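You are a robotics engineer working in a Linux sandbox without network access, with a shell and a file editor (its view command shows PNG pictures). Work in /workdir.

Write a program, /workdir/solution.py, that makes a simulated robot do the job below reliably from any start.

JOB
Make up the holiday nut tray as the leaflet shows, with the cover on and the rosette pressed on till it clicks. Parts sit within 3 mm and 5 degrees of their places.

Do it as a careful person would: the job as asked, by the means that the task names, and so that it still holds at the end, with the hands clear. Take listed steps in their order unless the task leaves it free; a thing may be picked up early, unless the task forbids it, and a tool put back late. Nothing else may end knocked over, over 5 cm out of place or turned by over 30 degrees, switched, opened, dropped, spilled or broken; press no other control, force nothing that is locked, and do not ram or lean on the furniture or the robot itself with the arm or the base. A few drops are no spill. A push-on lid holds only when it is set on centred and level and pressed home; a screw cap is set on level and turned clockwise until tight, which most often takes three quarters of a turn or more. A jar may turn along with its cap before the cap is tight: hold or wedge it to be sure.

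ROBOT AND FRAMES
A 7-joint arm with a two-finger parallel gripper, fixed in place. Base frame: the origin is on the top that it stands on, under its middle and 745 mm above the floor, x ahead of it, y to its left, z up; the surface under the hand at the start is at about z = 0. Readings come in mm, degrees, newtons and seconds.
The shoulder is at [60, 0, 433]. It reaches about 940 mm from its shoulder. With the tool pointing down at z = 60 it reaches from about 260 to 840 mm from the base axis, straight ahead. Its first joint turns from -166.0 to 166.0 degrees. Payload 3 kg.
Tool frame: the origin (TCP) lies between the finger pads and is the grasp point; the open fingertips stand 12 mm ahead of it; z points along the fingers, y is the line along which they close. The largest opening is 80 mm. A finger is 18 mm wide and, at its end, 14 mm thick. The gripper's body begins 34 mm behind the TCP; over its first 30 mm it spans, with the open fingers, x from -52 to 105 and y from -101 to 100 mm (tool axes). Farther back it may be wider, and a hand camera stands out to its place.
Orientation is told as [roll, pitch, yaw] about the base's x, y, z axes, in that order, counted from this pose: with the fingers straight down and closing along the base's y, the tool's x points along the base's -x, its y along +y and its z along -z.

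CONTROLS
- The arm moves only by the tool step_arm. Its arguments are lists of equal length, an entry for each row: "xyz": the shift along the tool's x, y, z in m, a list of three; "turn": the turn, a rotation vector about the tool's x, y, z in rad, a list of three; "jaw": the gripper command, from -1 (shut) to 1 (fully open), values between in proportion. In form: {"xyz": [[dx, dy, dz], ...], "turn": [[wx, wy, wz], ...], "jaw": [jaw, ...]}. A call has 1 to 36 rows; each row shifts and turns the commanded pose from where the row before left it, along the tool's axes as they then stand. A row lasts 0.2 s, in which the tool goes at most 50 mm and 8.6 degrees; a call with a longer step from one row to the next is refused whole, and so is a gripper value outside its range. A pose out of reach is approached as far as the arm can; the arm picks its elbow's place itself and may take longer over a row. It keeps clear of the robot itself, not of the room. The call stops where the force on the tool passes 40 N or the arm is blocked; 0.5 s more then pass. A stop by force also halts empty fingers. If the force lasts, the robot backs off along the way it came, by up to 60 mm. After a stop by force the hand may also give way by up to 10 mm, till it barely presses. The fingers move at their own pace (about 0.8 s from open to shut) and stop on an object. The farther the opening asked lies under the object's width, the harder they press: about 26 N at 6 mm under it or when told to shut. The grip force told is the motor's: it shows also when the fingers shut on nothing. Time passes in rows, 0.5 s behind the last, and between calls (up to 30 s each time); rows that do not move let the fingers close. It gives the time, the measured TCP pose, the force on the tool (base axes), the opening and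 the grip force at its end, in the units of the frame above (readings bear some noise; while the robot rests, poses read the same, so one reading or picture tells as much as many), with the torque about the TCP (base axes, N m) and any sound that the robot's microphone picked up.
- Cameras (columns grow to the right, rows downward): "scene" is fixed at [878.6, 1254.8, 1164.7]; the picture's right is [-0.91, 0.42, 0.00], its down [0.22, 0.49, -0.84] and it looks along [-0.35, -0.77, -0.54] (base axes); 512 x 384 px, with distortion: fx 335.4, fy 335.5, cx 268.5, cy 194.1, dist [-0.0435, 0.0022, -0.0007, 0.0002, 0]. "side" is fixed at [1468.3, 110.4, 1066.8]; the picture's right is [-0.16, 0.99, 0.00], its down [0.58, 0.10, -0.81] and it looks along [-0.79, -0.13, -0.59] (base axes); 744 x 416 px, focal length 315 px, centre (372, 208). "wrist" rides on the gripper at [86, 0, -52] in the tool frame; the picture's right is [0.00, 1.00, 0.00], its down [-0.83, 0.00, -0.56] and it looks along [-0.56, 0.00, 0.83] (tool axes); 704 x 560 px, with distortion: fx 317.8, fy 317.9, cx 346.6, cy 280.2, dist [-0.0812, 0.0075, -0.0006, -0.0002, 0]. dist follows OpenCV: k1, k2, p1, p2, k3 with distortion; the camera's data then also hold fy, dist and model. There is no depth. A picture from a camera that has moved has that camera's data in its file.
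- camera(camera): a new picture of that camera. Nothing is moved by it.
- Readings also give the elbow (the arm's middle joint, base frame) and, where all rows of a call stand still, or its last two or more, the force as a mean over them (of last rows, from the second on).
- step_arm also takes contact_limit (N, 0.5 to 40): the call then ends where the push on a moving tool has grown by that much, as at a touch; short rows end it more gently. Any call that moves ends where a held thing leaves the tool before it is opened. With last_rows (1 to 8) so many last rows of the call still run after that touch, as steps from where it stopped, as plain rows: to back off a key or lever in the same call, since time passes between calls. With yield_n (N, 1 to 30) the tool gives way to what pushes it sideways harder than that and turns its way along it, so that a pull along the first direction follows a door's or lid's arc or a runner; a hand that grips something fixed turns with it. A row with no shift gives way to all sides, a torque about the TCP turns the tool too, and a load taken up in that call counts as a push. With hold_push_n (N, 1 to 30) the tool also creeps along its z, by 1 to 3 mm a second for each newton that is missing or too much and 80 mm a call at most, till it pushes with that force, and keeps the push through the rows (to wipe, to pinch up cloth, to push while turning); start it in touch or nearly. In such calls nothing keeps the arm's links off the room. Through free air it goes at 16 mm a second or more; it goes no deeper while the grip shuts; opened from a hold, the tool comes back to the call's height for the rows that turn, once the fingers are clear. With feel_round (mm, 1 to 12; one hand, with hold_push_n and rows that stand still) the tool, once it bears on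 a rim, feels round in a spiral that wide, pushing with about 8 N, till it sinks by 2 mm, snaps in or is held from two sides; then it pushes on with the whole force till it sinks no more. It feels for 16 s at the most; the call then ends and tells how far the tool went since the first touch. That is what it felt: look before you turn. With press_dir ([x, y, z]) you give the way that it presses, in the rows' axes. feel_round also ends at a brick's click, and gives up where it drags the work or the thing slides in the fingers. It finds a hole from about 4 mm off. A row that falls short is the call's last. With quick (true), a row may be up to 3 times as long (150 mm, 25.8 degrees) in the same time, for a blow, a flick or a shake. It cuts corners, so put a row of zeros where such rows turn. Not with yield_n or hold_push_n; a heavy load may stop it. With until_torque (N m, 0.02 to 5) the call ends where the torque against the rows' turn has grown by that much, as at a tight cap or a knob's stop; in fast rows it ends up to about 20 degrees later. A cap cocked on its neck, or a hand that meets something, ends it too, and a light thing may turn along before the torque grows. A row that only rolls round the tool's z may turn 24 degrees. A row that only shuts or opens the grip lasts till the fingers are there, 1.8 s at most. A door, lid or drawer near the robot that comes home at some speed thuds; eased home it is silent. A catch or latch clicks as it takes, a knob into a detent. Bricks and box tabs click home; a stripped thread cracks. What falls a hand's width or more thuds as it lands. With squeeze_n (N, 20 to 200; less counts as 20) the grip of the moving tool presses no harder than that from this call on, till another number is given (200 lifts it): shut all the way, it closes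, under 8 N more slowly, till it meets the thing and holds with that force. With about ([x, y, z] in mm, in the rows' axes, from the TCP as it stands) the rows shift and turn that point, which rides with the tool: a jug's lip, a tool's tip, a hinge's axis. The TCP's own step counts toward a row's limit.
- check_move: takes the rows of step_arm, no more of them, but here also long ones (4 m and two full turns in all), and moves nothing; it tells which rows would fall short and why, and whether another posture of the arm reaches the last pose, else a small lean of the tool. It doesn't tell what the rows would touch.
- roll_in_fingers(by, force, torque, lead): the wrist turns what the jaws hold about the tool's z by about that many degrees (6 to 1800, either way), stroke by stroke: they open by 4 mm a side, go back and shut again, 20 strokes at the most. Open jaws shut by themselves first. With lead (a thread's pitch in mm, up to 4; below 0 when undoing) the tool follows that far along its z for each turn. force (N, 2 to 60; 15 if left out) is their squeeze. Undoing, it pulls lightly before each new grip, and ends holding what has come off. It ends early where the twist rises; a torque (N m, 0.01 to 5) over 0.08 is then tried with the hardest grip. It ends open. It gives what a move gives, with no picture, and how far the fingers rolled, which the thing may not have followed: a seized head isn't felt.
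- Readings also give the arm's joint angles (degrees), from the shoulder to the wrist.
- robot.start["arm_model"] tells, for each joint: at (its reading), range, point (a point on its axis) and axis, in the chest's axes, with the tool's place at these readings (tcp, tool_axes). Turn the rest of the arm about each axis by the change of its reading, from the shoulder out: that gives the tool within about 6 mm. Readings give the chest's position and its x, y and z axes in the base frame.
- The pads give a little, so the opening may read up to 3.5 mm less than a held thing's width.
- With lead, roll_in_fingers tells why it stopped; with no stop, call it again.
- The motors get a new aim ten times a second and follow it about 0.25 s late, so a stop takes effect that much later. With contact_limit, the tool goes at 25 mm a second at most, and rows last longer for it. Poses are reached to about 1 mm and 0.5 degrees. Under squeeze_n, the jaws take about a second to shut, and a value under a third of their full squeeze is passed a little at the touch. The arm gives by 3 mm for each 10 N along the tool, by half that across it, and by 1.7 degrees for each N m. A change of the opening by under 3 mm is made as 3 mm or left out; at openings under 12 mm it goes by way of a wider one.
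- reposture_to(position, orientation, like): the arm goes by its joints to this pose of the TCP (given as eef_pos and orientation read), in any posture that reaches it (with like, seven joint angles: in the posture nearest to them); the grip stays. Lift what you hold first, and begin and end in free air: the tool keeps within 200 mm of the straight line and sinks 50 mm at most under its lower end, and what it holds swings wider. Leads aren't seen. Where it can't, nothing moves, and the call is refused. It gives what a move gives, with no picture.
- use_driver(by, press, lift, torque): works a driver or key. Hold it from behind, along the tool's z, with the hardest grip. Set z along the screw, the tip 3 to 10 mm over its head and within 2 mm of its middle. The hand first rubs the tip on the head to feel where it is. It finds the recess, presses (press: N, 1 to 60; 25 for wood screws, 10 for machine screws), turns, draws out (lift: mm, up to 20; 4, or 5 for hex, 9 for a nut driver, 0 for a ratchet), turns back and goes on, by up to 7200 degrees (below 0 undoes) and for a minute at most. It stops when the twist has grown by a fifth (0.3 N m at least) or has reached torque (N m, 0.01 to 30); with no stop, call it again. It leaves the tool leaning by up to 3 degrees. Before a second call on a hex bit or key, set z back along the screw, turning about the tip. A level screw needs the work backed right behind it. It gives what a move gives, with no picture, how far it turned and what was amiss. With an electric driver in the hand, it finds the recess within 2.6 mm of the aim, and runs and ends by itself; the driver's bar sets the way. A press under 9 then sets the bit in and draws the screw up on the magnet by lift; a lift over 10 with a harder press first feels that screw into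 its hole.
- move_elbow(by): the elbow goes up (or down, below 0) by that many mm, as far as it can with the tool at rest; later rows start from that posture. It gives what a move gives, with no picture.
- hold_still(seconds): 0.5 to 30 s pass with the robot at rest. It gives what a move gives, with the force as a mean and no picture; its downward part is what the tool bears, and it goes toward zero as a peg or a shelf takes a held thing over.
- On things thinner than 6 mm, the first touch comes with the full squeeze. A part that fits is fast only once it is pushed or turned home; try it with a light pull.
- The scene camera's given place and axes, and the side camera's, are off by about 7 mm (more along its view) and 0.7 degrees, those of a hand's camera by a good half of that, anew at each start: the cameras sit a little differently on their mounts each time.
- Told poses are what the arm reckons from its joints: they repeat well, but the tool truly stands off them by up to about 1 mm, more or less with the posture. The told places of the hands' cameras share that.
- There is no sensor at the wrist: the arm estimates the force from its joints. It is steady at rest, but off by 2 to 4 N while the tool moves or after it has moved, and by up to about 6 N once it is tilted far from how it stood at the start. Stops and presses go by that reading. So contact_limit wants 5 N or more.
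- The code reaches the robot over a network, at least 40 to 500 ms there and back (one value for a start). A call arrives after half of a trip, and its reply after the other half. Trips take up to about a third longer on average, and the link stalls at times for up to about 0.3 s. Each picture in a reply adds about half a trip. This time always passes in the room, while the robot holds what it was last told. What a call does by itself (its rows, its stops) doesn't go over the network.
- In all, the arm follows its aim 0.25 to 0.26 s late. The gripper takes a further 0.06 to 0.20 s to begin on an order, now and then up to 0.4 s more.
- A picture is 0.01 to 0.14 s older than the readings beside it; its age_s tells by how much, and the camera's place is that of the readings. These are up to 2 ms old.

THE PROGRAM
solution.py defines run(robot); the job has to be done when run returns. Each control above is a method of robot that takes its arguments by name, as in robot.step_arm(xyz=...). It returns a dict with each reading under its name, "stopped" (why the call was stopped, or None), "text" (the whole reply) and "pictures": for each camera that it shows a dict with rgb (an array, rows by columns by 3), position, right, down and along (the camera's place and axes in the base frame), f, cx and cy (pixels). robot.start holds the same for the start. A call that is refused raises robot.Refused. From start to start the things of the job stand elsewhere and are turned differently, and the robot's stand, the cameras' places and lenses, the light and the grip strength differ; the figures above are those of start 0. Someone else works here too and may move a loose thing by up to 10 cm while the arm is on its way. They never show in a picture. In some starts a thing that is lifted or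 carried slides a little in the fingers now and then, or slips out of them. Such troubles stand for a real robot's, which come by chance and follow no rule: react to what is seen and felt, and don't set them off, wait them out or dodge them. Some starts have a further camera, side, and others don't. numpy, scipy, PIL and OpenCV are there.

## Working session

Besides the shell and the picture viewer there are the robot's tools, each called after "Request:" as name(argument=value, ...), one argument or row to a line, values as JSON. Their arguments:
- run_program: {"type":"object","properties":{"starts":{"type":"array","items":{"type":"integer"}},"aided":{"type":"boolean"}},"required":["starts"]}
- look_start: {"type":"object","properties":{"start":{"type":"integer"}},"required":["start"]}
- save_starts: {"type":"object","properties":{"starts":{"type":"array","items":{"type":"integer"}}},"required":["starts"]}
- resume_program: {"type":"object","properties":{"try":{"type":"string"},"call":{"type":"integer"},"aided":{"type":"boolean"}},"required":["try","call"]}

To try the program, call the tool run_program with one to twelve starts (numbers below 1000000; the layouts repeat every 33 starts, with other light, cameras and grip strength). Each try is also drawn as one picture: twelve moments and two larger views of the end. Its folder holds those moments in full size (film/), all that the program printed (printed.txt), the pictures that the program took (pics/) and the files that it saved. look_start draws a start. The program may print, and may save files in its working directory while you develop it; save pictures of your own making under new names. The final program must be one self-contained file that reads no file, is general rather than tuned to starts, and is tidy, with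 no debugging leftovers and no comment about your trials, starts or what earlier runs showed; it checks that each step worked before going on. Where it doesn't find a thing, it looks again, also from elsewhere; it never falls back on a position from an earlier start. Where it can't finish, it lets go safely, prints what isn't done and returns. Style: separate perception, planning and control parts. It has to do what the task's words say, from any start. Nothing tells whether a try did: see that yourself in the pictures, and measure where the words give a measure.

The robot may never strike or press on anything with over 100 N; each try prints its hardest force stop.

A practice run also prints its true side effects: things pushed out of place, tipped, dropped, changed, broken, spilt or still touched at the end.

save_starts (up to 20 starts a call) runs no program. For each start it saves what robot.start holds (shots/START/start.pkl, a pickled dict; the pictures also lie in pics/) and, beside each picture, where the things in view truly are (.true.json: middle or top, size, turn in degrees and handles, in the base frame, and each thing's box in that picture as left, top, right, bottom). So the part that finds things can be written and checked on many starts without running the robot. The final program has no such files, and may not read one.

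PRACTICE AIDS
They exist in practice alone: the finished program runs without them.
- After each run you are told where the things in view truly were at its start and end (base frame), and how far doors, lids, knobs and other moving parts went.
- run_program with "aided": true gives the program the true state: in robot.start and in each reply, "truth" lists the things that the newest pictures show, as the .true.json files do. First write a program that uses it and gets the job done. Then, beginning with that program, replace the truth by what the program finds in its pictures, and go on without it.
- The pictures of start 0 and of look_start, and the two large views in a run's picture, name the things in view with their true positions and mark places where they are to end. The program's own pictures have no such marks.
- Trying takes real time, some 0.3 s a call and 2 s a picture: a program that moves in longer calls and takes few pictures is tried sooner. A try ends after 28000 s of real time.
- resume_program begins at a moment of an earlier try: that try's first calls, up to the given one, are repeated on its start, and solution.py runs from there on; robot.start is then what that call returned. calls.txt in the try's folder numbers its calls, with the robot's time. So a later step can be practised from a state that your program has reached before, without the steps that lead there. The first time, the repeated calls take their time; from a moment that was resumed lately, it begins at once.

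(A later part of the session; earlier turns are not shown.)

```bash
cd /workdir; sed -n 1,316p solution.py
```

```text
"""Makes up the holiday nut tray as its leaflet shows.

The file has five parts: the parts' shapes, perception (wrist camera), planning,
control, and the job's steps. Lengths are in mm and angles in degrees. A pose is
a 4x4 matrix; a part's own frame has its origin in the middle of its foot and z up.
"""
import collections
import contextlib
import functools
import itertools

import cv2
import numpy as np
from scipy import ndimage
from scipy.spatial.transform import Rotation

# =============================================================================
# The parts and the robot
# =============================================================================

# The leaflet's three rows of cups, which run along the long dividers.
CUP_ROWS = (("red", "blue", "green"), ("white", "purple", "white"), ("green", "blue", "red"))

TRAY_SLAB = (111.0, 100.5)          # half sizes of the marble slab
TRAY_OUTSIDE = (104.7, 94.1)        # and of the wooden frame on it
TRAY_INSIDE = (95.8, 85.3)
TRAY_FLOOR, TRAY_TOP = 14.0, 36.0
CELL = (64.0, 57.0)

DIVIDER_LENGTH = {"long": 198.2, "short": 177.5}
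DIVIDER_HEIGHT, DIVIDER_THICKNESS = 22.0, 3.0
NOTCH = {"long": (32.0, 16.5), "short": (28.5, 5.5)}    # a notch's middle: along, and over the foot
BOARD_TOP = 8.0
HOLDER_HALF, HOLDER_HEIGHT = (12.0, 6.1), 8.0
HOLDER_OFFSET = 60.0                # a divider's rack is two holders, this far from its middle

CUP_RADIUS, CUP_HEIGHT, CUP_MOUTH = 23.7, 38.0, 20.3
CUP_PROFILE = ((19.4, 0), (21.8, 11), (23.2, 22), (CUP_RADIUS, CUP_HEIGHT))    # radius, height
COVER_HALF, COVER_HEIGHT = (108.3, 97.8), 44.3
KNOB_RADIUS, KNOB_TOP, PEG_RADIUS, PEG_TOP = 8.7, 60.0, 3.5, 67.0
ROSETTE_RADIUS, ROSETTE_HEIGHT = 21.0, 22.0
ROSETTE_PROFILE = ((20.4, 10), (20.4, 12.2), (13.8, 17), (8, 20.5), (3, ROSETTE_HEIGHT))     # its head
LEAFLET_SIZE, LEAFLET_LEAN = (420.0, 305.0), 30.0

SHOULDER = np.array([60.0, 0.0, 433.0])
BASE_PLATE = ((-215.0, 148.0), (-132.0, 202.0), (69.0, 101.0))
FULL_OPENING = 80.0
FINGERTIP = 12.0                    # how far the fingertips stand ahead of the TCP
UP = np.array([0.0, 0.0, 1.0])
HAND_DOWN = np.diag([-1.0, 1.0, -1.0, 1.0])


def name(thing):
    return f"{thing.variety} {thing.kind}".strip()


class Part:
    """A thing of the job: its kind, its variety (colour or length) and its pose."""

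    def __init__(self, kind, variety, pose):
        self.kind, self.variety, self.pose = kind, variety, pose
        self.placed = False
        self.home = None                # where it can be set down again, once it has been lifted

    def __str__(self):
        return name(self)

    @property
    def height(self):
        return {"tray": TRAY_TOP, "divider": DIVIDER_HEIGHT, "cup": CUP_HEIGHT,
                "cover": PEG_TOP, "rosette": ROSETTE_HEIGHT}[self.kind]

    @property
    def middle(self):
        return moved(self.pose, [0, 0, self.height / 2])

    @property
    def is_round(self):
        return self.kind in ("cup", "rosette")

    @property
    def has_fallen(self):
        """Whether it has tipped over or, if it is the cover, has come down on top of something."""
        if self.kind == "cover":
            is_away = self.home is not None and length((self.pose - self.home)[:2, 3]) > 30
            return is_away and self.pose[2, 3] > BOARD_TOP + 3
        return tilt(self.pose) > {"cup": 25, "rosette": 10, "divider": 30}.get(self.kind, 180)

    @property
    def is_racked(self):
        """Whether it is a divider that stands upright on a board."""
        return self.kind == "divider" and tilt(self.pose) < 6 and abs(self.pose[2, 3] - BOARD_TOP) < 3.5


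class Scene:
    """What is known of the table: the parts found so far and the leaflet's pose and width."""

    def __init__(self):
        self.parts, self.tray, self.leaflet = [], None, None
        self.free_spots = []            # level places from which a part has been taken
        self.racks = []                 # the poses in which the dividers were found

    def all(self, kind, variety):
        return [part for part in self.parts if (part.kind, part.variety) == (kind, variety)]

    def missing(self):
        """The sorts of parts that the leaflet calls for and that have not all been found."""
        wanted = collections.Counter((step.kind, step.variety) for step in leaflet_steps())
        return [sort for sort, count in wanted.items() if len(self.all(*sort)) < count]

    def move(self, part, pose):
        """Gives a part a new pose. What has been placed goes along with the tray."""
        if part is self.tray:
            for other in self.parts:
                if other.placed:
                    other.pose = pose @ inverse(part.pose) @ other.pose
        part.pose = pose


def shift(x=0.0, y=0.0, z=0.0):
    pose = np.eye(4)
    pose[:3, 3] = x, y, z
    return pose


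def turn(x=0.0, y=0.0, z=0.0):
    """The turn given by a rotation vector in degrees."""
    pose = np.eye(4)
    pose[:3, :3] = cv2.Rodrigues(np.radians([x, y, z]).astype(float))[0]
    return pose


def inverse(pose):
    back = np.eye(4)
    back[:3, :3] = pose[:3, :3].T
    back[:3, 3] = -pose[:3, :3].T @ pose[:3, 3]
    return back


def moved(pose, points):
    return np.asarray(points, float) @ pose[:3, :3].T + pose[:3, 3]


def turn_vector(pose):
    return Rotation.from_matrix(pose[:3, :3]).as_rotvec(degrees=True)


def heading(vector):
    return np.degrees(np.arctan2(vector[1], vector[0]))


def tilt(pose):
    return np.degrees(np.arccos(np.clip(pose[2, 2], -1, 1)))


def wrapped(angle, low=-180.0):
    return (angle - low) % 360.0 + low


def length(vector):
    return np.linalg.norm(vector, axis=-1)


def unit(vector):
    return vector / np.maximum(length(vector), 1e-9)[..., None]


def levelled(pose, z=0.0):
    return shift(*pose[:2, 3], z) @ turn(z=heading(pose[:3, 0]))


def tool_pose(position, yaw, pitch=0.0, roll=0.0):
    """A positive pitch swings the fingers toward the camera's side and raises the camera."""
    return shift(*position) @ turn(z=yaw) @ turn(y=pitch) @ turn(x=roll) @ HAND_DOWN


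def tool_angles(pose):
    """Yaw, pitch and roll of a tool pose."""
    return Rotation.from_matrix((pose @ HAND_DOWN)[:3, :3]).as_euler("ZYX", degrees=True)


def blend(start, goal, share):
    """The pose that lies this share of the straight way from start to goal."""
    pose = start @ turn(*(share * turn_vector(inverse(start) @ goal)))
    pose[:3, 3] = start[:3, 3] + share * (goal[:3, 3] - start[:3, 3])
    return pose


Step = collections.namedtuple("Step", "kind variety seat")


def leaflet_steps():
    """The parts in the leaflet's order, each with its pose in the tray's frame."""
    steps = [Step("divider", "long", shift(0, side * CELL[1] / 2, TRAY_FLOOR)) for side in (1, -1)]
    steps += [Step("divider", "short", shift(side * CELL[0] / 2, 0, TRAY_FLOOR) @ turn(z=90))
              for side in (-1, 1)]
    steps += [Step("cup", colour, shift((column - 1) * CELL[0], (1 - row) * CELL[1], TRAY_FLOOR))
              for row, colours in enumerate(CUP_ROWS) for column, colour in enumerate(colours)]
    return steps + [Step("cover", "", shift(z=TRAY_FLOOR)),
                    Step("rosette", "", shift(z=TRAY_FLOOR + KNOB_TOP))]


def ring(radius, z, count):
    angle = np.arange(count) * 2 * np.pi / count
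    return np.c_[radius * np.cos(angle), radius * np.sin(angle), np.full(count, float(z))]


def segment(start, end, spacing):
    start, end = np.asarray(start, float), np.asarray(end, float)
    return np.linspace(start, end, max(2, int(length(end - start) / spacing) + 1))


def corners(half, z):
    return [(half[0], half[1], z), (-half[0], half[1], z), (-half[0], -half[1], z),
            (half[0], -half[1], z)]


def rectangle(half, z, spacing):
    loop = corners(half, z)
    return np.vstack([segment(loop[i - 1], loop[i], spacing) for i in range(4)])


def box_corners(boxes):
    return np.array([corner for box in boxes for corner in itertools.product(*box)])


def box_distance(boxes, points):
    """Each point's signed distance from the nearest of the boxes."""
    middles, halves = boxes.mean(axis=2), (boxes[..., 1] - boxes[..., 0]) / 2
    outside = [np.abs(points[:, i] - middles[:, [i]]) - halves[:, [i]] for i in range(3)]
    inside = np.minimum(functools.reduce(np.maximum, outside), 0)
    return (np.sqrt(sum(np.maximum(side, 0) ** 2 for side in outside)) + inside).min(axis=0)


@functools.lru_cache(16)
def hand_boxes(opening):
    """The gripper as boxes (x, y, z ranges in the tool frame), the fingers first."""
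    gap = opening / 2
    boxes = []
    for near, far, x, z in ((0, 14, 9, (-8, FINGERTIP)), (3, 21, 10, (-20, -8)),
                            (8, 27, 11, (-34, -20))):
        boxes += [((-x, x), (gap + near, gap + far), z), ((-x, x), (-gap - far, -gap - near), z)]
    boxes += [((-22, 22), (-101, 101), (-50, -34)), ((-32, 32), (-101, 101), (-105, -50)),
              ((-52, -22), (-18, 18), (-90, -43)), ((68, 117), (-23, 23), (-90, -38)),
              ((30, 90), (-10, 10), (-120, -65)), ((-52, 52), (-52, 52), (-290, -105))]
    return np.array(boxes, float)


def base_blocks():
    """The robot's plate and its column, each as points on its surface."""
    (x0, x1), (y0, y1), (z0, z1) = BASE_PLATE
    half, middle = np.array([x1 - x0, y1 - y0]) / 2, [(x0 + x1) / 2, (y0 + y1) / 2, 0]
    plate = [rectangle(half, z, 8) + middle for z in (z0, (z0 + z1) / 2, z1)]
    plate += [rectangle(half - inset, z1, 12) + middle for inset in range(15, 110, 15)]
    column = [ring(75, z, 36) + [SHOULDER[0], 0, 0] for z in np.arange(z1, SHOULDER[2], 25)]
    return np.vstack(plate), np.vstack(column)


BASE_BLOCKS = base_blocks()


def part_blocks(part):
    """What of a part is not transparent, as convex sets of points in its own frame."""
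    if part.kind == "tray":
        loops = np.array([corners(half, z) for half in (TRAY_OUTSIDE, TRAY_INSIDE)
                          for z in (TRAY_FLOOR, TRAY_TOP)])
        return [np.vstack([loops[:, i - 1], loops[:, i]]) for i in range(4)]
    if part.kind == "divider":
        return [box_corners(part_boxes(part))]
    profile = {"cup": CUP_PROFILE, "rosette": ROSETTE_PROFILE,
               "cover": ((KNOB_RADIUS, COVER_HEIGHT), (KNOB_RADIUS, PEG_TOP))}[part.kind]
    return [np.vstack([ring(radius, z, 20) for radius, z in profile])]


def part_boxes(part):
    """A part that can be carried, as boxes in its own frame."""
    if part.kind == "divider":
        half = DIVIDER_LENGTH[part.variety] / 2
        return np.array([((-half, half), (-1.5, 1.5), (0, DIVIDER_HEIGHT))])
    if part.kind == "cover":
        x, y = COVER_HALF
        return np.array([((-x, x), (-y, y), (0, COVER_HEIGHT))])
    radius = CUP_RADIUS if part.kind == "cup" else ROSETTE_RADIUS
    wide, narrow = 0.92 * radius, 0.5 * radius
    return np.array([((-wide, wide), (-narrow, narrow), (0, part.height)),
                     ((-narrow, narrow), (-wide, wide), (0, part.height))])


def rack_points(rack):
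    holder = rectangle(HOLDER_HALF, HOLDER_HEIGHT, 6)
    return np.vstack([moved(rack @ shift(side * HOLDER_OFFSET), holder) for side in (1, -1)])


def part_points(part):
    """Points on the surfaces of a part that the hand could touch, in the base frame."""
    if part.kind == "cup":
        points = [ring(CUP_RADIUS, 38, 24), ring(CUP_RADIUS, 24, 24), ring(21, 11, 20),
                  ring(19, 0, 20), ring(11, 38, 6), ring(9, 0, 5)]
    elif part.kind == "rosette":
        points = [ring(radius, z, 16) for radius, z in ((8, 0), *ROSETTE_PROFILE)]
    elif part.kind == "divider":
        half = DIVIDER_LENGTH[part.variety] / 2
        points = [segment((-half, 0, z), (half, 0, z), 6) for z in (0, 11, DIVIDER_HEIGHT)]
    elif part.kind == "tray":
        points = [rectangle(TRAY_OUTSIDE, TRAY_TOP, 6), rectangle(TRAY_INSIDE, TRAY_TOP, 6),
                  rectangle(TRAY_OUTSIDE, 24, 8), rectangle(TRAY_SLAB, TRAY_FLOOR, 8)]
        points += [rectangle(np.multiply(TRAY_INSIDE, share), TRAY_FLOOR, 12)
                   for share in np.linspace(0.1, 0.9, 7)]
    else:
        points = [rectangle(COVER_HALF, z, 8) for z in (0, 22, COVER_HEIGHT)]
        points += [rectangle(np.multiply(COVER_HALF, share), COVER_HEIGHT, 11)
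                   for share in np.linspace(0.12, 0.89, 8)]
        points += [ring(KNOB_RADIUS, KNOB_TOP, 10), ring(PEG_RADIUS, PEG_TOP, 3)]
    return moved(part.pose, np.vstack(points))
```

```bash
cd /workdir && sed -n 1243,1776p solution.py
```

```text
# =============================================================================
# Planning
# =============================================================================

WRIST_RANGE = (-112.0, 202.0)       # tool yaw against the arm's direction that joint 7 allows
WRIST_REACH = 717.0                 # from the shoulder to the wrist's centre
UPPER_ARM, FOREARM, WRIST_OFFSET, FLANGE_TO_TCP = 326.6, 392.8, 88.0, 207.0
EASY_BEND = -12.0                   # of the tool against the line from elbow to wrist
RETREAT = 50.0                      # how far the hand draws back from a part that it let go
TOWING_OPENING = 16.0
PINCH_DEPTH = 4.0                   # how far the fingertips feel on beyond the middle of a flat divider
LANDING = 19.0                      # the least height of the TCP when it stands a part aside
PITCHES = range(-48, 81, 8)         # of the tool, for taking a fallen part and for letting it go
CARRY_BOTTOM = 62.0                 # a carried part's foot passes over everything in the tray


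class Linkage:
    """Gives the tool's pose for a posture, from the arm's model and its pose at the start."""

    def __init__(self, start, tool):
        model, self.at_start = start["arm_model"], tool
        chest = shift(*start["chest position"])
        chest[:3, :3] = np.transpose(start["chest axes"])
        self.joints = list(zip(model["at"], moved(chest, model["point"]), model["axis"] @ chest[:3, :3].T))

    def tool(self, posture):
        pose = np.eye(4)
        for angle, (at, point, axis) in zip(posture, self.joints):
            pose = pose @ shift(*point) @ turn(*((angle - at) * axis)) @ shift(*-point)
        return pose @ self.at_start


def leaflet_points(pose, width):
    return moved(pose, np.vstack([segment((-width / 2, y, 0), (width / 2, y, 0), 14)
                                  for y in np.arange(0, LEAFLET_SIZE[1] + 1, 15)]))


class Obstacles:
    """What the hand, and a part in it, have to keep clear of."""

    def __init__(self, scene, without=()):
        groups = [(points, 3.0) for points in BASE_BLOCKS]
        if scene.leaflet is not None:
            groups.append((leaflet_points(*scene.leaflet), 10.0))
        groups += [(rack_points(rack), 0.0) for rack in scene.racks]
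        groups += [(part_points(part), 0.0) for part in scene.parts if part not in without]
        self.points = np.vstack([points for points, _ in groups])
        self.margins = np.concatenate([np.full(len(points), m) for points, m in groups])

    def clearance(self, pose, boxes):
        """The room left round these boxes of a body at this pose, up to 20 mm."""
        local = moved(inverse(pose), self.points)
        low, high = boxes[:, :, 0].min(axis=0) - 30, boxes[:, :, 1].max(axis=0) + 30
        near = np.all((local > low) & (local < high), axis=1)
        return (box_distance(boxes, local[near]) - self.margins[near]).min(initial=20.0)

    def hand_clearance(self, pose, opening):
        boxes = hand_boxes(opening)
        depths = np.abs(pose[2, :3]) @ np.diff(boxes[2:], axis=2)[..., 0].T / 2
        over_table = (moved(pose, boxes[2:].mean(axis=2))[:, 2] - depths).min() - BOARD_TOP
        return min(self.clearance(pose, boxes), over_table)

    def way_clearance(self, poses, opening, part=None, hold=None):
        room = min(self.hand_clearance(pose, opening) for pose in poses)
        if part is not None:
            boxes = part_boxes(part)
            room = min([room] + [self.clearance(pose @ hold, boxes) for pose in poses])
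        return room


def polar(pose):
    """A tool pose as radius, azimuth, height, yaw against the arm, pitch and roll."""
    offset = pose[:3, 3] - SHOULDER
    yaw, pitch, roll = tool_angles(pose)
    azimuth = heading(offset)
    return np.array([length(offset[:2]), azimuth, pose[2, 3],
                     wrapped(yaw - azimuth, np.mean(WRIST_RANGE) - 180), pitch, roll])


def from_polar(radius, azimuth, z, swivel, pitch=0.0, roll=0.0):
    x, y, _ = moved(turn(z=azimuth), [radius, 0, 0]) + SHOULDER
    return tool_pose((x, y, z), azimuth + swivel, pitch, roll)


def strain(pose):
    """How awkward a tool pose is for the arm: 0 at ease, infinite when out of reach.

    It takes the arm as upright. Close to the base the arm gets farther by leaning its elbow.
    """
    axis = pose[:3, 2]
    flange = pose[:3, 3] - FLANGE_TO_TCP * axis - SHOULDER
    outward = unit(flange * [1, 1, 0])
    across = unit(outward - (outward @ axis) * axis)
    wrist = flange - WRIST_OFFSET * across
    stretch = max(100.0, length(wrist))
    swivel = wrapped(heading(-across @ pose[:3, :3]), np.mean(WRIST_RANGE) - 180)
    to_end = min(swivel - WRIST_RANGE[0], WRIST_RANGE[1] - swivel)
    if stretch > WRIST_REACH or to_end < 0:
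        return np.inf
    at_wrist = np.arccos((FOREARM ** 2 + stretch ** 2 - UPPER_ARM ** 2) / (2 * FOREARM * stretch))
    bend = np.degrees(np.arctan2(-axis[2], axis @ outward) - at_wrist
                      - np.arctan2(-wrist[2], wrist @ outward))
    return (max(0, stretch - 690) + max(0, 235 - stretch) / 3 + max(0, 25 - to_end)
            + max(0, EASY_BEND - bend))


def arc(start, goal, rise=0.0, widen=0.0, lag=0.0):
    """A way round the robot's base, arched up and outward, with its turn early or late."""
    a, b = polar(start), polar(goal)
    span = np.abs(b - a)
    count = int(max(length(goal[:3, 3] - start[:3, 3]) / 22, span[3:].max() / 9,
                    (abs(rise) + abs(widen)) / 12)) + 2
    poses = []
    for share in np.linspace(0, 1, count + 1):
        point = a + share * (b - a)
        arch = np.sin(np.pi * share)
        point[0] += widen * arch
        point[2] += rise * min(1.0, 2.5 * arch)
        point[3] -= lag * arch / np.pi * (b[3] - a[3])
        poses.append(from_polar(*point))
    return poses


def ways(start, goal, obstacles, opening, part=None, hold=None):
    """Ways from start to goal that touch nothing: direct ones first, awkward ones last."""
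    needed = min(6.0, obstacles.way_clearance([start, goal], opening, part, hold) - 0.5)
    shapes = itertools.product((0, 25, 60, 120, 220), (0, 40, -40, 90), (0, 1, -1))
    bearable, awkward = max(strain(start), strain(goal)) + 3, []
    climb = 1 if part is None else 3       # a part is carried as low as it can be
    for rise, widen, lag in sorted(shapes, key=lambda s: climb * s[0] + 0.6 * abs(s[1]) + 15 * abs(s[2])):
        poses = arc(start, goal, rise, widen, lag)
        if all(obstacles.way_clearance([pose], opening, part, hold) >= needed for pose in poses):
            if max(map(strain, poses)) <= bearable:
                yield poses
            else:
                awkward.append(poses)
    yield from awkward


def unwinding_ways(linkage, joints, obstacles, opening):
    """Pairs of postures by which the joints lift the empty hand and then turn the arm upright.

    With the upper arm upright and the wrist straight, the joints next to them turn
    against each other almost without moving the hand.
    """
    start = linkage.tool(joints)
    needed = min(20.0, obstacles.hand_clearance(start, opening)) - 2
    for aside, elbow in itertools.product((0, -15, 15, -35, 35), (125, 140, 110)):
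        lifted = np.array([joints[0] + aside, 0, joints[2], elbow, joints[4], 0, joints[6]])
        upright = np.array([wrapped(lifted[0] + lifted[2]), 20, 0, 75, 0, 85,
                            np.clip(joints[4] + joints[6], -190, 100)])
        poses = [linkage.tool(posture) for ends in ((joints, lifted), (lifted, upright))
                 for posture in np.linspace(*ends, 20)]
        sinks = start[2, 3] - min(pose[2, 3] for pose in poses)
        if (max(abs(lifted[0]), abs(upright[0])) < 160 and sinks < 15
                and obstacles.way_clearance(poses, opening) >= needed):
            yield lifted, upright


def paced(poses, step, angle_step=7.5):
    """Rows along the poses, with steps of at most this size and gentle ends."""
    costs = [max(length(b[:3, 3] - a[:3, 3]) / step,
                 length(turn_vector(inverse(a) @ b)) / angle_step, 1e-6)
             for a, b in zip(poses, poses[1:])]
    along = np.r_[0, np.cumsum(costs)]
    for count in itertools.count(1):
        rows = np.arange(count)
        speeds = np.minimum(1, 0.4 * (1 + np.minimum(rows, rows[::-1])))
        if speeds.sum() >= along[-1]:
            break
    marks = np.interp(np.cumsum(speeds) / speeds.sum() * along[-1], along, np.arange(len(poses)))
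    indices = np.minimum(marks.astype(int), len(poses) - 2)
    return [blend(poses[i], poses[i + 1], mark - i) for i, mark in zip(indices, marks)]


def thinned(poses, count):
    return [poses[round(i)] for i in np.linspace(0, len(poses) - 1, min(count, len(poses) - 1) + 1)[1:]]


def survey_poses(further):
    """Poses high over the table that see all of it; a further survey takes other ones."""
    offset = 15 * further
    outer = [from_polar(520, azimuth - offset, 400, 0, 8) for azimuth in range(65, -86, -30)]
    inner = [from_polar(400, azimuth + offset, 400, 180, 10) for azimuth in range(-95, 86, 45)]
    return outer + inner


def view_poses(target, swivel, mount, distance, best_pitch):
    """Tool poses from which the camera sees the target, the best first."""
    yaw = heading(target - SHOULDER) + swivel
    for farther, change in itertools.product((0, 60, 130), (0, -10, 12, -20, 24)):
        pose = tool_pose((0, 0, 0), yaw, best_pitch + change)
        spot = moved(pose @ mount @ turn(x=6), [0, 0, distance + farther])
        pose = shift(*(target - spot)) @ pose
        if strain(pose) < 5:
            yield pose


# For each kind of part: the openings to approach it with, the opening that lets it go, the least
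# opening that still holds it, from how far back it is looked at, the squeeze (N) that it bears,
# and how often it is offered to its seat before it is gripped anew.
Handling = collections.namedtuple("Handling", "openings release least standoff squeeze tries")
HANDLING = {"divider": Handling((24, 16), 20, 1.0, 110, 30, 6),
            "fallen divider": Handling((44, 36, 29), 31, 15, 110, 30, 0),
            "cup": Handling((72, 62, 55), 56, 30, 85, 20, 2),
            "cover": Handling((46, 32), 40, 12, 90, 30, 2),
            "rosette": Handling((66, 54), 58, 30, 85, 28, 2)}

# A plan takes a part at the tool pose and lets it go at the release pose: in its seat, or aside.
Plan = collections.namedtuple("Plan", "cost part tool grip opening release aside")


def handling_of(part):
    return HANDLING["fallen divider" if part.kind == "divider" and part.has_fallen else part.kind]


def alike(part, pose):
    """The poses in which the part looks the same as in this one."""
    return [pose @ turn(z=yaw) for yaw in range(0, 360, 10 if part.is_round else 180)]


def grips(part, seat):
    """Tool poses in the part's frame that hold it well, each with a cost."""
    def over(tips, x=0.0, yaw=0.0, pitch=0.0):
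        angle = np.radians(abs(pitch))
        return tool_pose((x, 0, tips + FINGERTIP * np.cos(angle) + 9 * np.sin(angle)), yaw, pitch)

    if part.kind == "divider":
        in_sight = min(0.0, seat[0, 3] + 2 - DIVIDER_LENGTH[part.variety] / 2)      # one end shows
        return [(cost + 2 * abs(pitch), over(tips, x, 0, pitch)) for pitch in (0, 8, -8, 16) for cost, tips, x
                in ((0, 5, in_sight), (60, 10, in_sight), (100, 14, in_sight), (140, 10, 33))]
    if part.kind == "cover":
        return [(abs(pitch) + 8 * (yaw % 90 > 0), over(COVER_HEIGHT + 2.5, 0, yaw, pitch))
                for yaw in range(0, 180, 15) for pitch in (0, 10, -10, 20)]
    if part.kind == "cup":
        return [(abs(pitch) / 2, over(25, pitch=pitch)) for pitch in (0, 10, -10, 20, -20, 28, 35, 41)]
    return [(abs(pitch), over(2, pitch=pitch)) for pitch in (0, 10, -10)]


def tips_height(tool, opening):
    return moved(tool, box_corners(hand_boxes(opening)[:2]))[:, 2].min()


def approach_cost(tool, opening, standoff, obstacles, least_room=1.0):
    """The cost of coming to a tool pose along the fingers and of leaving it upward."""
    poses = [tool, tool @ shift(z=-standoff), shift(z=55) @ tool]
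    cost = max(strain(pose) for pose in poses)
    if cost < np.inf:
        poses += [tool @ shift(z=-18), tool @ shift(z=-45), shift(z=25) @ tool]
        room = obstacles.way_clearance(poses, opening)
        cost += np.inf if room < least_room else 4 * max(0, 8 - room)
    return cost


def swing(start, goal):
    """The cost of the wrist's turn between two tool poses."""
    return 0.04 * abs(polar(goal)[3] - polar(start)[3])


def placings(part, grip, seat, obstacles, least_room=1.0):
    """The poses in which the part can be let go in its seat with this grip, with their costs."""
    costed = [(approach_cost(pose @ grip, HANDLING[part.kind].release, RETREAT, obstacles, least_room), pose)
              for pose in alike(part, seat)]
    return [(cost, pose) for cost, pose in costed if cost < np.inf]


def stance(part):
    """The pose in which the fingers are to take a part. A divider that leans in its slots is set upright."""
    if part.kind != "divider":
        return part.pose
    lengthwise, pivot = part.pose[:3, 0], HOLDER_HEIGHT / 2
    return (shift(*moved(part.pose, pivot * UP)) @ turn(z=heading(lengthwise))
            @ turn(y=np.degrees(np.arcsin(-lengthwise[2]))) @ shift(z=-pivot))


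def pick_plans(scene, part, seat, hand, camera_seat):
    """Ways to take the part such that it can be put in its seat."""
    obstacles, handling = Obstacles(scene, [part]), HANDLING[part.kind]
    support, plans = part_points(part)[:, 2].min(), []
    # The divider farther from the tray goes first: its rack has room to stand a fallen one up.
    bonus = length(part.middle - scene.tray.middle) if part.kind == "divider" else 0
    for grip_cost, grip in grips(part, camera_seat):
        picks = []
        for pose, opening in itertools.product(alike(part, stance(part)), handling.openings):
            tool = pose @ grip
            if tips_height(tool, opening) > support + 1:
                cost = approach_cost(tool, opening, handling.standoff, obstacles)
                picks += [(cost + handling.openings[0] - opening, tool, opening)] * int(cost < np.inf)
        releases = placings(part, grip, seat, obstacles) if picks else []
        releases = sorted(releases, key=lambda pair: pair[0])[:12]
        for cost, tool, opening in sorted(picks, key=lambda pick: pick[0])[:24 * bool(releases)]:
            onward, release = min(((c + swing(tool, pose @ grip), pose @ grip) for c, pose in releases),
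                                  key=lambda pair: pair[0])
            plans.append(Plan(grip_cost + cost + swing(hand, tool) + onward - bonus, part, tool, grip,
                              opening, release, False))
    return plans


def landing_poses(scene, part):
    """Tool poses over free spots to let a part go in, each with its cost and the wrist's swivel.

    To turn a rosette over, the hand has to lie lower than the table lets it: that is
    done near an edge of the cover's top.
    """
    obstacles = Obstacles(scene, [part])

    def room(spot):
        return length((obstacles.points - spot)[:, :2]).min()

    spots = [spot for spot in scene.free_spots if room(spot) > 34]
    spots.sort(key=lambda spot: abs(length((spot - SHOULDER)[:2]) - 500) / 6 - min(room(spot), 90))
    del spots[3:]
    for cover in scene.all("cover", "") if part.kind == "rosette" and tilt(part.pose) > 90 else []:
        spots += [moved(cover.pose @ turn(z=90 * quarter), [COVER_HALF[quarter % 2] - 36, 0, COVER_HEIGHT])
                  for quarter in range(4) if cover.placed]
    found = []
    for yaw, pitch in itertools.product(heading(scene.tray.pose[:3, 0]) + np.arange(0, 360, 30), PITCHES):
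        poses = [tool_pose(spot + LANDING * UP, yaw, pitch) for spot in spots]
        costs = [approach_cost(pose, HANDLING[part.kind].openings[0], RETREAT, obstacles) for pose in poses]
        if min(costs, default=np.inf) < np.inf:
            found.append((min(costs), polar(poses[np.argmin(costs)])[3], poses[np.argmin(costs)]))
    return found


def landings(poses, part, tool):
    """The landing poses for a part held by the tool at this pose, with their costs, the best first."""
    hold, surface, start = inverse(tool) @ part.pose, moved(inverse(tool), part_points(part)), polar(tool)[3]
    costed = [(cost + 2 * max(6, tilt(pose @ hold)) + 0.1 * abs(swivel - start), pose)
              for cost, swivel, pose in poses]
    for cost, pose in sorted(costed, key=lambda pair: pair[0]):
        yield cost, shift(z=max(0, pose[2, 3] - LANDING - moved(pose, surface)[:, 2].min())) @ pose


def aside_plans(scene, part, hand):
    """Ways to take a round part however it lies, and stand it on a free spot.

    Let go nearly upright, it falls on its foot. One that lies on its head, or can be
    taken only by its ends, gets as far as its side and is taken again. A cover that
    fell on the tray goes back home, so that the cups can be seen to.
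    """
    if part.kind == "cover" and part.has_fallen:
        return [plan._replace(aside=True) for plan in pick_plans(scene, part, part.home, hand, None)]
    if not part.is_round:
        return pinch_plans(scene, part, hand) if part.has_fallen else []
    poses = landing_poses(scene, part)
    obstacles, handling, plans = Obstacles(scene, [part]), HANDLING[part.kind], []
    floor = max(part_points(part)[:, 2].min() + 2, min(BOARD_TOP + 1.5, part.middle[2] - 4))
    heights = (0, 10) if part.kind == "cup" else (0,)
    for yaw, pitch, opening, higher in itertools.product(range(0, 360, 8), PITCHES, handling.openings,
                                                         heights if poses else ()):
        tool = tool_pose(part.middle + higher * UP, yaw, pitch)
        slant = abs(tool[:3, 1] @ part.pose[:3, 2])
        by_ends = slant > 0.985 and part.kind == "cup"
        if not (by_ends or slant < (0.15 if part.kind == "cup" else 0.3)):
            continue
        rise = max(0, floor - tips_height(tool, opening))
        tool = shift(z=rise) @ tool
        cost = approach_cost(tool, opening, handling.standoff, obstacles) + 0.2 * abs(pitch)
        cost += handling.openings[0] - opening + 2 * higher + 4 * rise + (0 if by_ends else 100 * slant)
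        if cost < np.inf:
            onward, release = next(landings(poses, part, tool))
            plans.append(Plan(cost + onward + swing(hand, tool), part, tool, inverse(part.pose) @ tool,
                              opening, release, True))
    return plans


def leaning_poses(scene, divider, hold):
    """Ways to stand up a divider that is held by its edges, with their costs, the best first.

    Let go with its top edge on an empty rack, its foot drops to the board. Fingers that
    close on it between the holders then push it upright. Each way is the pose of the tool
    for letting go, that for closing, and the pose in which the divider then stands.
    """
    obstacles, found = Obstacles(scene, [divider]), []
    for rack, along in itertools.product(scene.racks, (0, -28, 28)):
        rack = rack if (rack[:3, 3] - scene.tray.middle) @ rack[:3, 1] > 0 else rack @ turn(z=180)
        beside = rack @ shift(along, HOLDER_HALF[1])
        lying = beside @ shift(0, DIVIDER_HEIGHT - 6, HOLDER_HEIGHT + 1.5) @ turn(x=90)
        release = min((pose @ inverse(hold) for pose in alike(divider, lying)), key=lambda pose: pose[2, 2])
        standing, x = beside @ shift(y=DIVIDER_THICKNESS / 2), (inverse(beside) @ release)[0, 3]
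        closing = min((standing @ tool_pose((x, 0, FINGERTIP + 2), yaw) for yaw in (0, 180)),
                      key=lambda pose: -pose[:3, 0] @ release[:3, 0])
        if abs(along + x) < HOLDER_OFFSET - HOLDER_HALF[0] - 12 \
                and obstacles.clearance(shift(z=3) @ release @ hold, part_boxes(divider)) > 1:
            cost = sum(approach_cost(pose, HANDLING["fallen divider"].release, RETREAT, obstacles)
                       for pose in (release, closing))
            cost += abs(along) / 10 + length(rack[:3, 3] - divider.middle) / 50
            found += [(cost, release, closing, standing)] * int(cost < np.inf)
    return sorted(found, key=lambda way: way[0])


def pinch_plans(scene, divider, hand):
    """Ways to take a fallen divider by its edges and bring it to a rack."""
    obstacles, handling, plans = Obstacles(scene, [divider]), handling_of(divider), []
    lengthwise, across = divider.pose[:3, 0], divider.pose[:3, 2]
    slope, roll = np.degrees(np.arcsin([-lengthwise[2], across[2]]))
    roll *= np.sign(np.cross(lengthwise, across)[2])
    frame = shift(*divider.middle) @ turn(z=heading(lengthwise)) @ turn(y=slope)
    for x, yaw in itertools.product(range(-60, 61, 10), (0, 180)):
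        picks = []
        for lean, opening in itertools.product((np.clip(roll, -20, 20), 0), handling.openings):
            tool = frame @ turn(x=lean) @ tool_pose((x, 0, FINGERTIP + 0.5), yaw)
            cost = approach_cost(tool, opening, handling.standoff, obstacles)
            picks.append((cost + abs(lean - roll) / 4 + handling.openings[0] - opening, tool, opening))
        cost, tool, opening = min(picks, key=lambda pick: pick[0])
        deepest = inverse(tool @ shift(z=PINCH_DEPTH)) @ divider.pose
        ways_on = leaning_poses(scene, divider, deepest) if cost < np.inf else []
        for onward, release, _, _ in ways_on[:1]:
            cost += onward + abs(x) / 4 + swing(hand, tool) + swing(tool, release)
            plans.append(Plan(cost, divider, tool, inverse(divider.pose) @ tool, opening, release, True))
    return plans


def doubts(plans, refused):
    """What each plan costs more because the arm could not take this tool pose."""
    tools = np.array([plan.tool for plan in plans])
    distance = length(tools[:, :3, 3] - refused[:3, 3])
    cosine = ((tools[:, :3, :3] * refused[:3, :3]).sum(axis=(1, 2)) - 1) / 2
    angle = np.degrees(np.arccos(np.clip(cosine, -1, 1)))
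    return np.where((distance < 10) & (angle < 7.5), np.inf, 10 * (distance < 40) * ramp(angle, 45, 0))


def rehearsal(hand, plan):
    """Poses along all of a plan, for the arm to check."""
    before = plan.tool @ shift(z=-HANDLING[plan.part.kind].standoff)
    lifted, over = shift(z=55) @ plan.tool, shift(z=55) @ plan.release
    return [*thinned(arc(hand, before), 12), plan.tool, lifted, *thinned(arc(lifted, over), 14),
            plan.release]


def raised(part, tool, hold, bottom):
    """The tool pose, raised till the lowest point of the held part is at this height."""
    lowest = moved(tool @ hold, box_corners(part_boxes(part)))[:, 2].min()
    return shift(z=max(0.0, bottom - lowest)) @ tool


def lifting_way(part, tool, hold, opening, obstacles):
    """The way up with a part just gripped: a little, then out from under an overhang, then the rest."""
    low = shift(z=7) @ tool
    top = raised(part, low, hold, CARRY_BOTTOM)
    upright = levelled(top @ hold, CARRY_BOTTOM) @ inverse(hold)
    if part.kind == "cup" and 4 < tilt(part.pose) < 25 and strain(upright) <= strain(top) \
            and obstacles.way_clearance([upright], opening, part, hold) > 6:
        top = upright
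    needed = min(5.0, obstacles.way_clearance([low], opening, part, hold)) - 1
    outward = unit((part.middle - SHOULDER) * [1, 1, 0])
    if not part.is_round:
        outward = max((levelled(part.pose) @ turn(z=yaw) for yaw in range(0, 360, 90)),
                      key=lambda pose: pose[:3, 0] @ outward)[:3, 0]
    for distance in range(0, 131, 10):
        aside = shift(*(distance * outward))
        poses = [blend(low, aside @ low, share) for share in (0.3, 0.6, 1)]
        poses += [aside @ blend(low, top, share) for share in np.linspace(0.2, 1, 5)]
        if obstacles.way_clearance(poses, opening, part, hold) >= needed:
            return [low, aside @ low, aside @ top] if distance else [low, top]
    return [low, top]


HOVER = {"divider": 48, "cup": 48, "cover": 48, "rosette": 22}    # heights over the seat


def entry_way(part, attempt):
    """Poses of a part, in the frame of its seat, that lead from just above it down into it.

    A divider has little play along its length. One end goes into its slot first and is
    slid against the slot's back; that puts the other end over its own slot. Further
    attempts aim a little to either side.
    """
    if part.kind == "divider":
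        side, leaning = (0, 1.3, -1.3)[attempt % 3], turn(y=3.5)
        return [shift(-1, side, 34) @ leaning, shift(-1, side, 19) @ leaning,
                shift(1.6, side, 19) @ leaning, shift(1, side, 13), shift(z=7), shift(z=-4)]
    if part.kind == "rosette":
        return [shift(z=11), shift(z=-3), np.eye(4)]
    return [shift(z=28 if part.kind == "cup" else 27), shift(z=5), shift(z=-4)]


def wiggled(start, goal, early, late):
    """Rows between two tool poses, which swing a divider across its slots for a share of the way."""
    rows = np.arange(1, 31)
    shares = np.interp(rows, [0, 3, 27, 30], [0, early, late, 1])
    swings = 1.3 * np.sin(np.pi / 4 * np.clip(rows - 3, 0, 24))
    return [blend(start, goal, share) @ turn(z=swing) for share, swing in zip(shares, swings)]


def levelling_poses(scene, divider, hold, hand):
    """Tool poses that stand the held divider along the top of a wall of the tray, the best first."""
    walls, obstacles = np.add(TRAY_INSIDE, TRAY_OUTSIDE) / 2, Obstacles(scene, [divider])
    poses = [pose @ inverse(hold) for quarter in range(4) for pose in alike(
        divider, scene.tray.pose @ turn(z=90 * quarter) @ shift(0, walls[1 - quarter % 2], TRAY_TOP))]
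    costs = [approach_cost(pose, 0, RETREAT, obstacles) + 3 * swing(hand, pose) for pose in poses]
    return [poses[i] for i in np.argsort(costs) if costs[i] < np.inf]


def cover_room(scene, tray_pose):
    """The room that the robot's base and the leaflet leave the cover over a tray at this pose."""
    obstacles, boxes = Obstacles(scene, scene.parts), part_boxes(Part("cover", "", tray_pose))
    return min(obstacles.clearance(tray_pose @ shift(z=z), boxes) for z in (TRAY_FLOOR, CARRY_BOTTOM))


def crowding(scene, tray_pose):
    """How badly a tray at this pose stands: in the cover's way, or close to the robot."""
    nearness = max(0, 290 - length((tray_pose[:3, 3] - SHOULDER)[:2]))
    return 10 * max(0, 12 - cover_room(scene, tray_pose)) + nearness


def towing_plans(scene, farthest):
    """Ways to draw the tray, by the inside of a wall, to where it has more room.

    Each is the tool pose at which the fingers touch the wall, and the shift from there.
    """
    tray, now = scene.tray, crowding(scene, scene.tray.pose)
    loose = np.vstack([part_points(part) for part in scene.parts if part is not tray and not part.placed])
    slab = np.array([((-TRAY_SLAB[0], TRAY_SLAB[0]), (-TRAY_SLAB[1], TRAY_SLAB[1]), (0, TRAY_TOP))])

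    def room(pose):
        return min(40.0, box_distance(slab, moved(inverse(pose), loose)).min())

    options, distances = [], range(10, farthest + 1, 10)
    for quarter, slant, distance in itertools.product(range(4), range(-16, 17, 4), distances):
        frame, wall = tray.pose @ turn(z=90 * quarter), TRAY_INSIDE[quarter % 2]
        pull = distance * (frame @ turn(z=slant))[:3, 0]
        after = shift(*pull) @ tray.pose
        gain = now - crowding(scene, after) - 0.3 * distance - 0.2 * abs(slant)
        if gain > 10 and room(after) > room(tray.pose) - 1:
            spot = (wall - 9, wall * np.tan(np.radians(slant)), TRAY_TOP - 2)
            options += [(gain, frame @ tool_pose(spot, yaw), pull) for yaw in (0, 180)]
    before, beyond = Obstacles(scene), Obstacles(scene, [tray, *(p for p in scene.parts if p.placed)])
    for _, touch, pull in sorted(options, key=lambda option: -option[0]):
        if approach_cost(shift(*(-8 * unit(pull))) @ touch, TOWING_OPENING, 80, before) \
                + approach_cost(shift(*pull) @ touch, TOWING_OPENING, RETREAT, beyond) < 60:
            yield touch, pull
```

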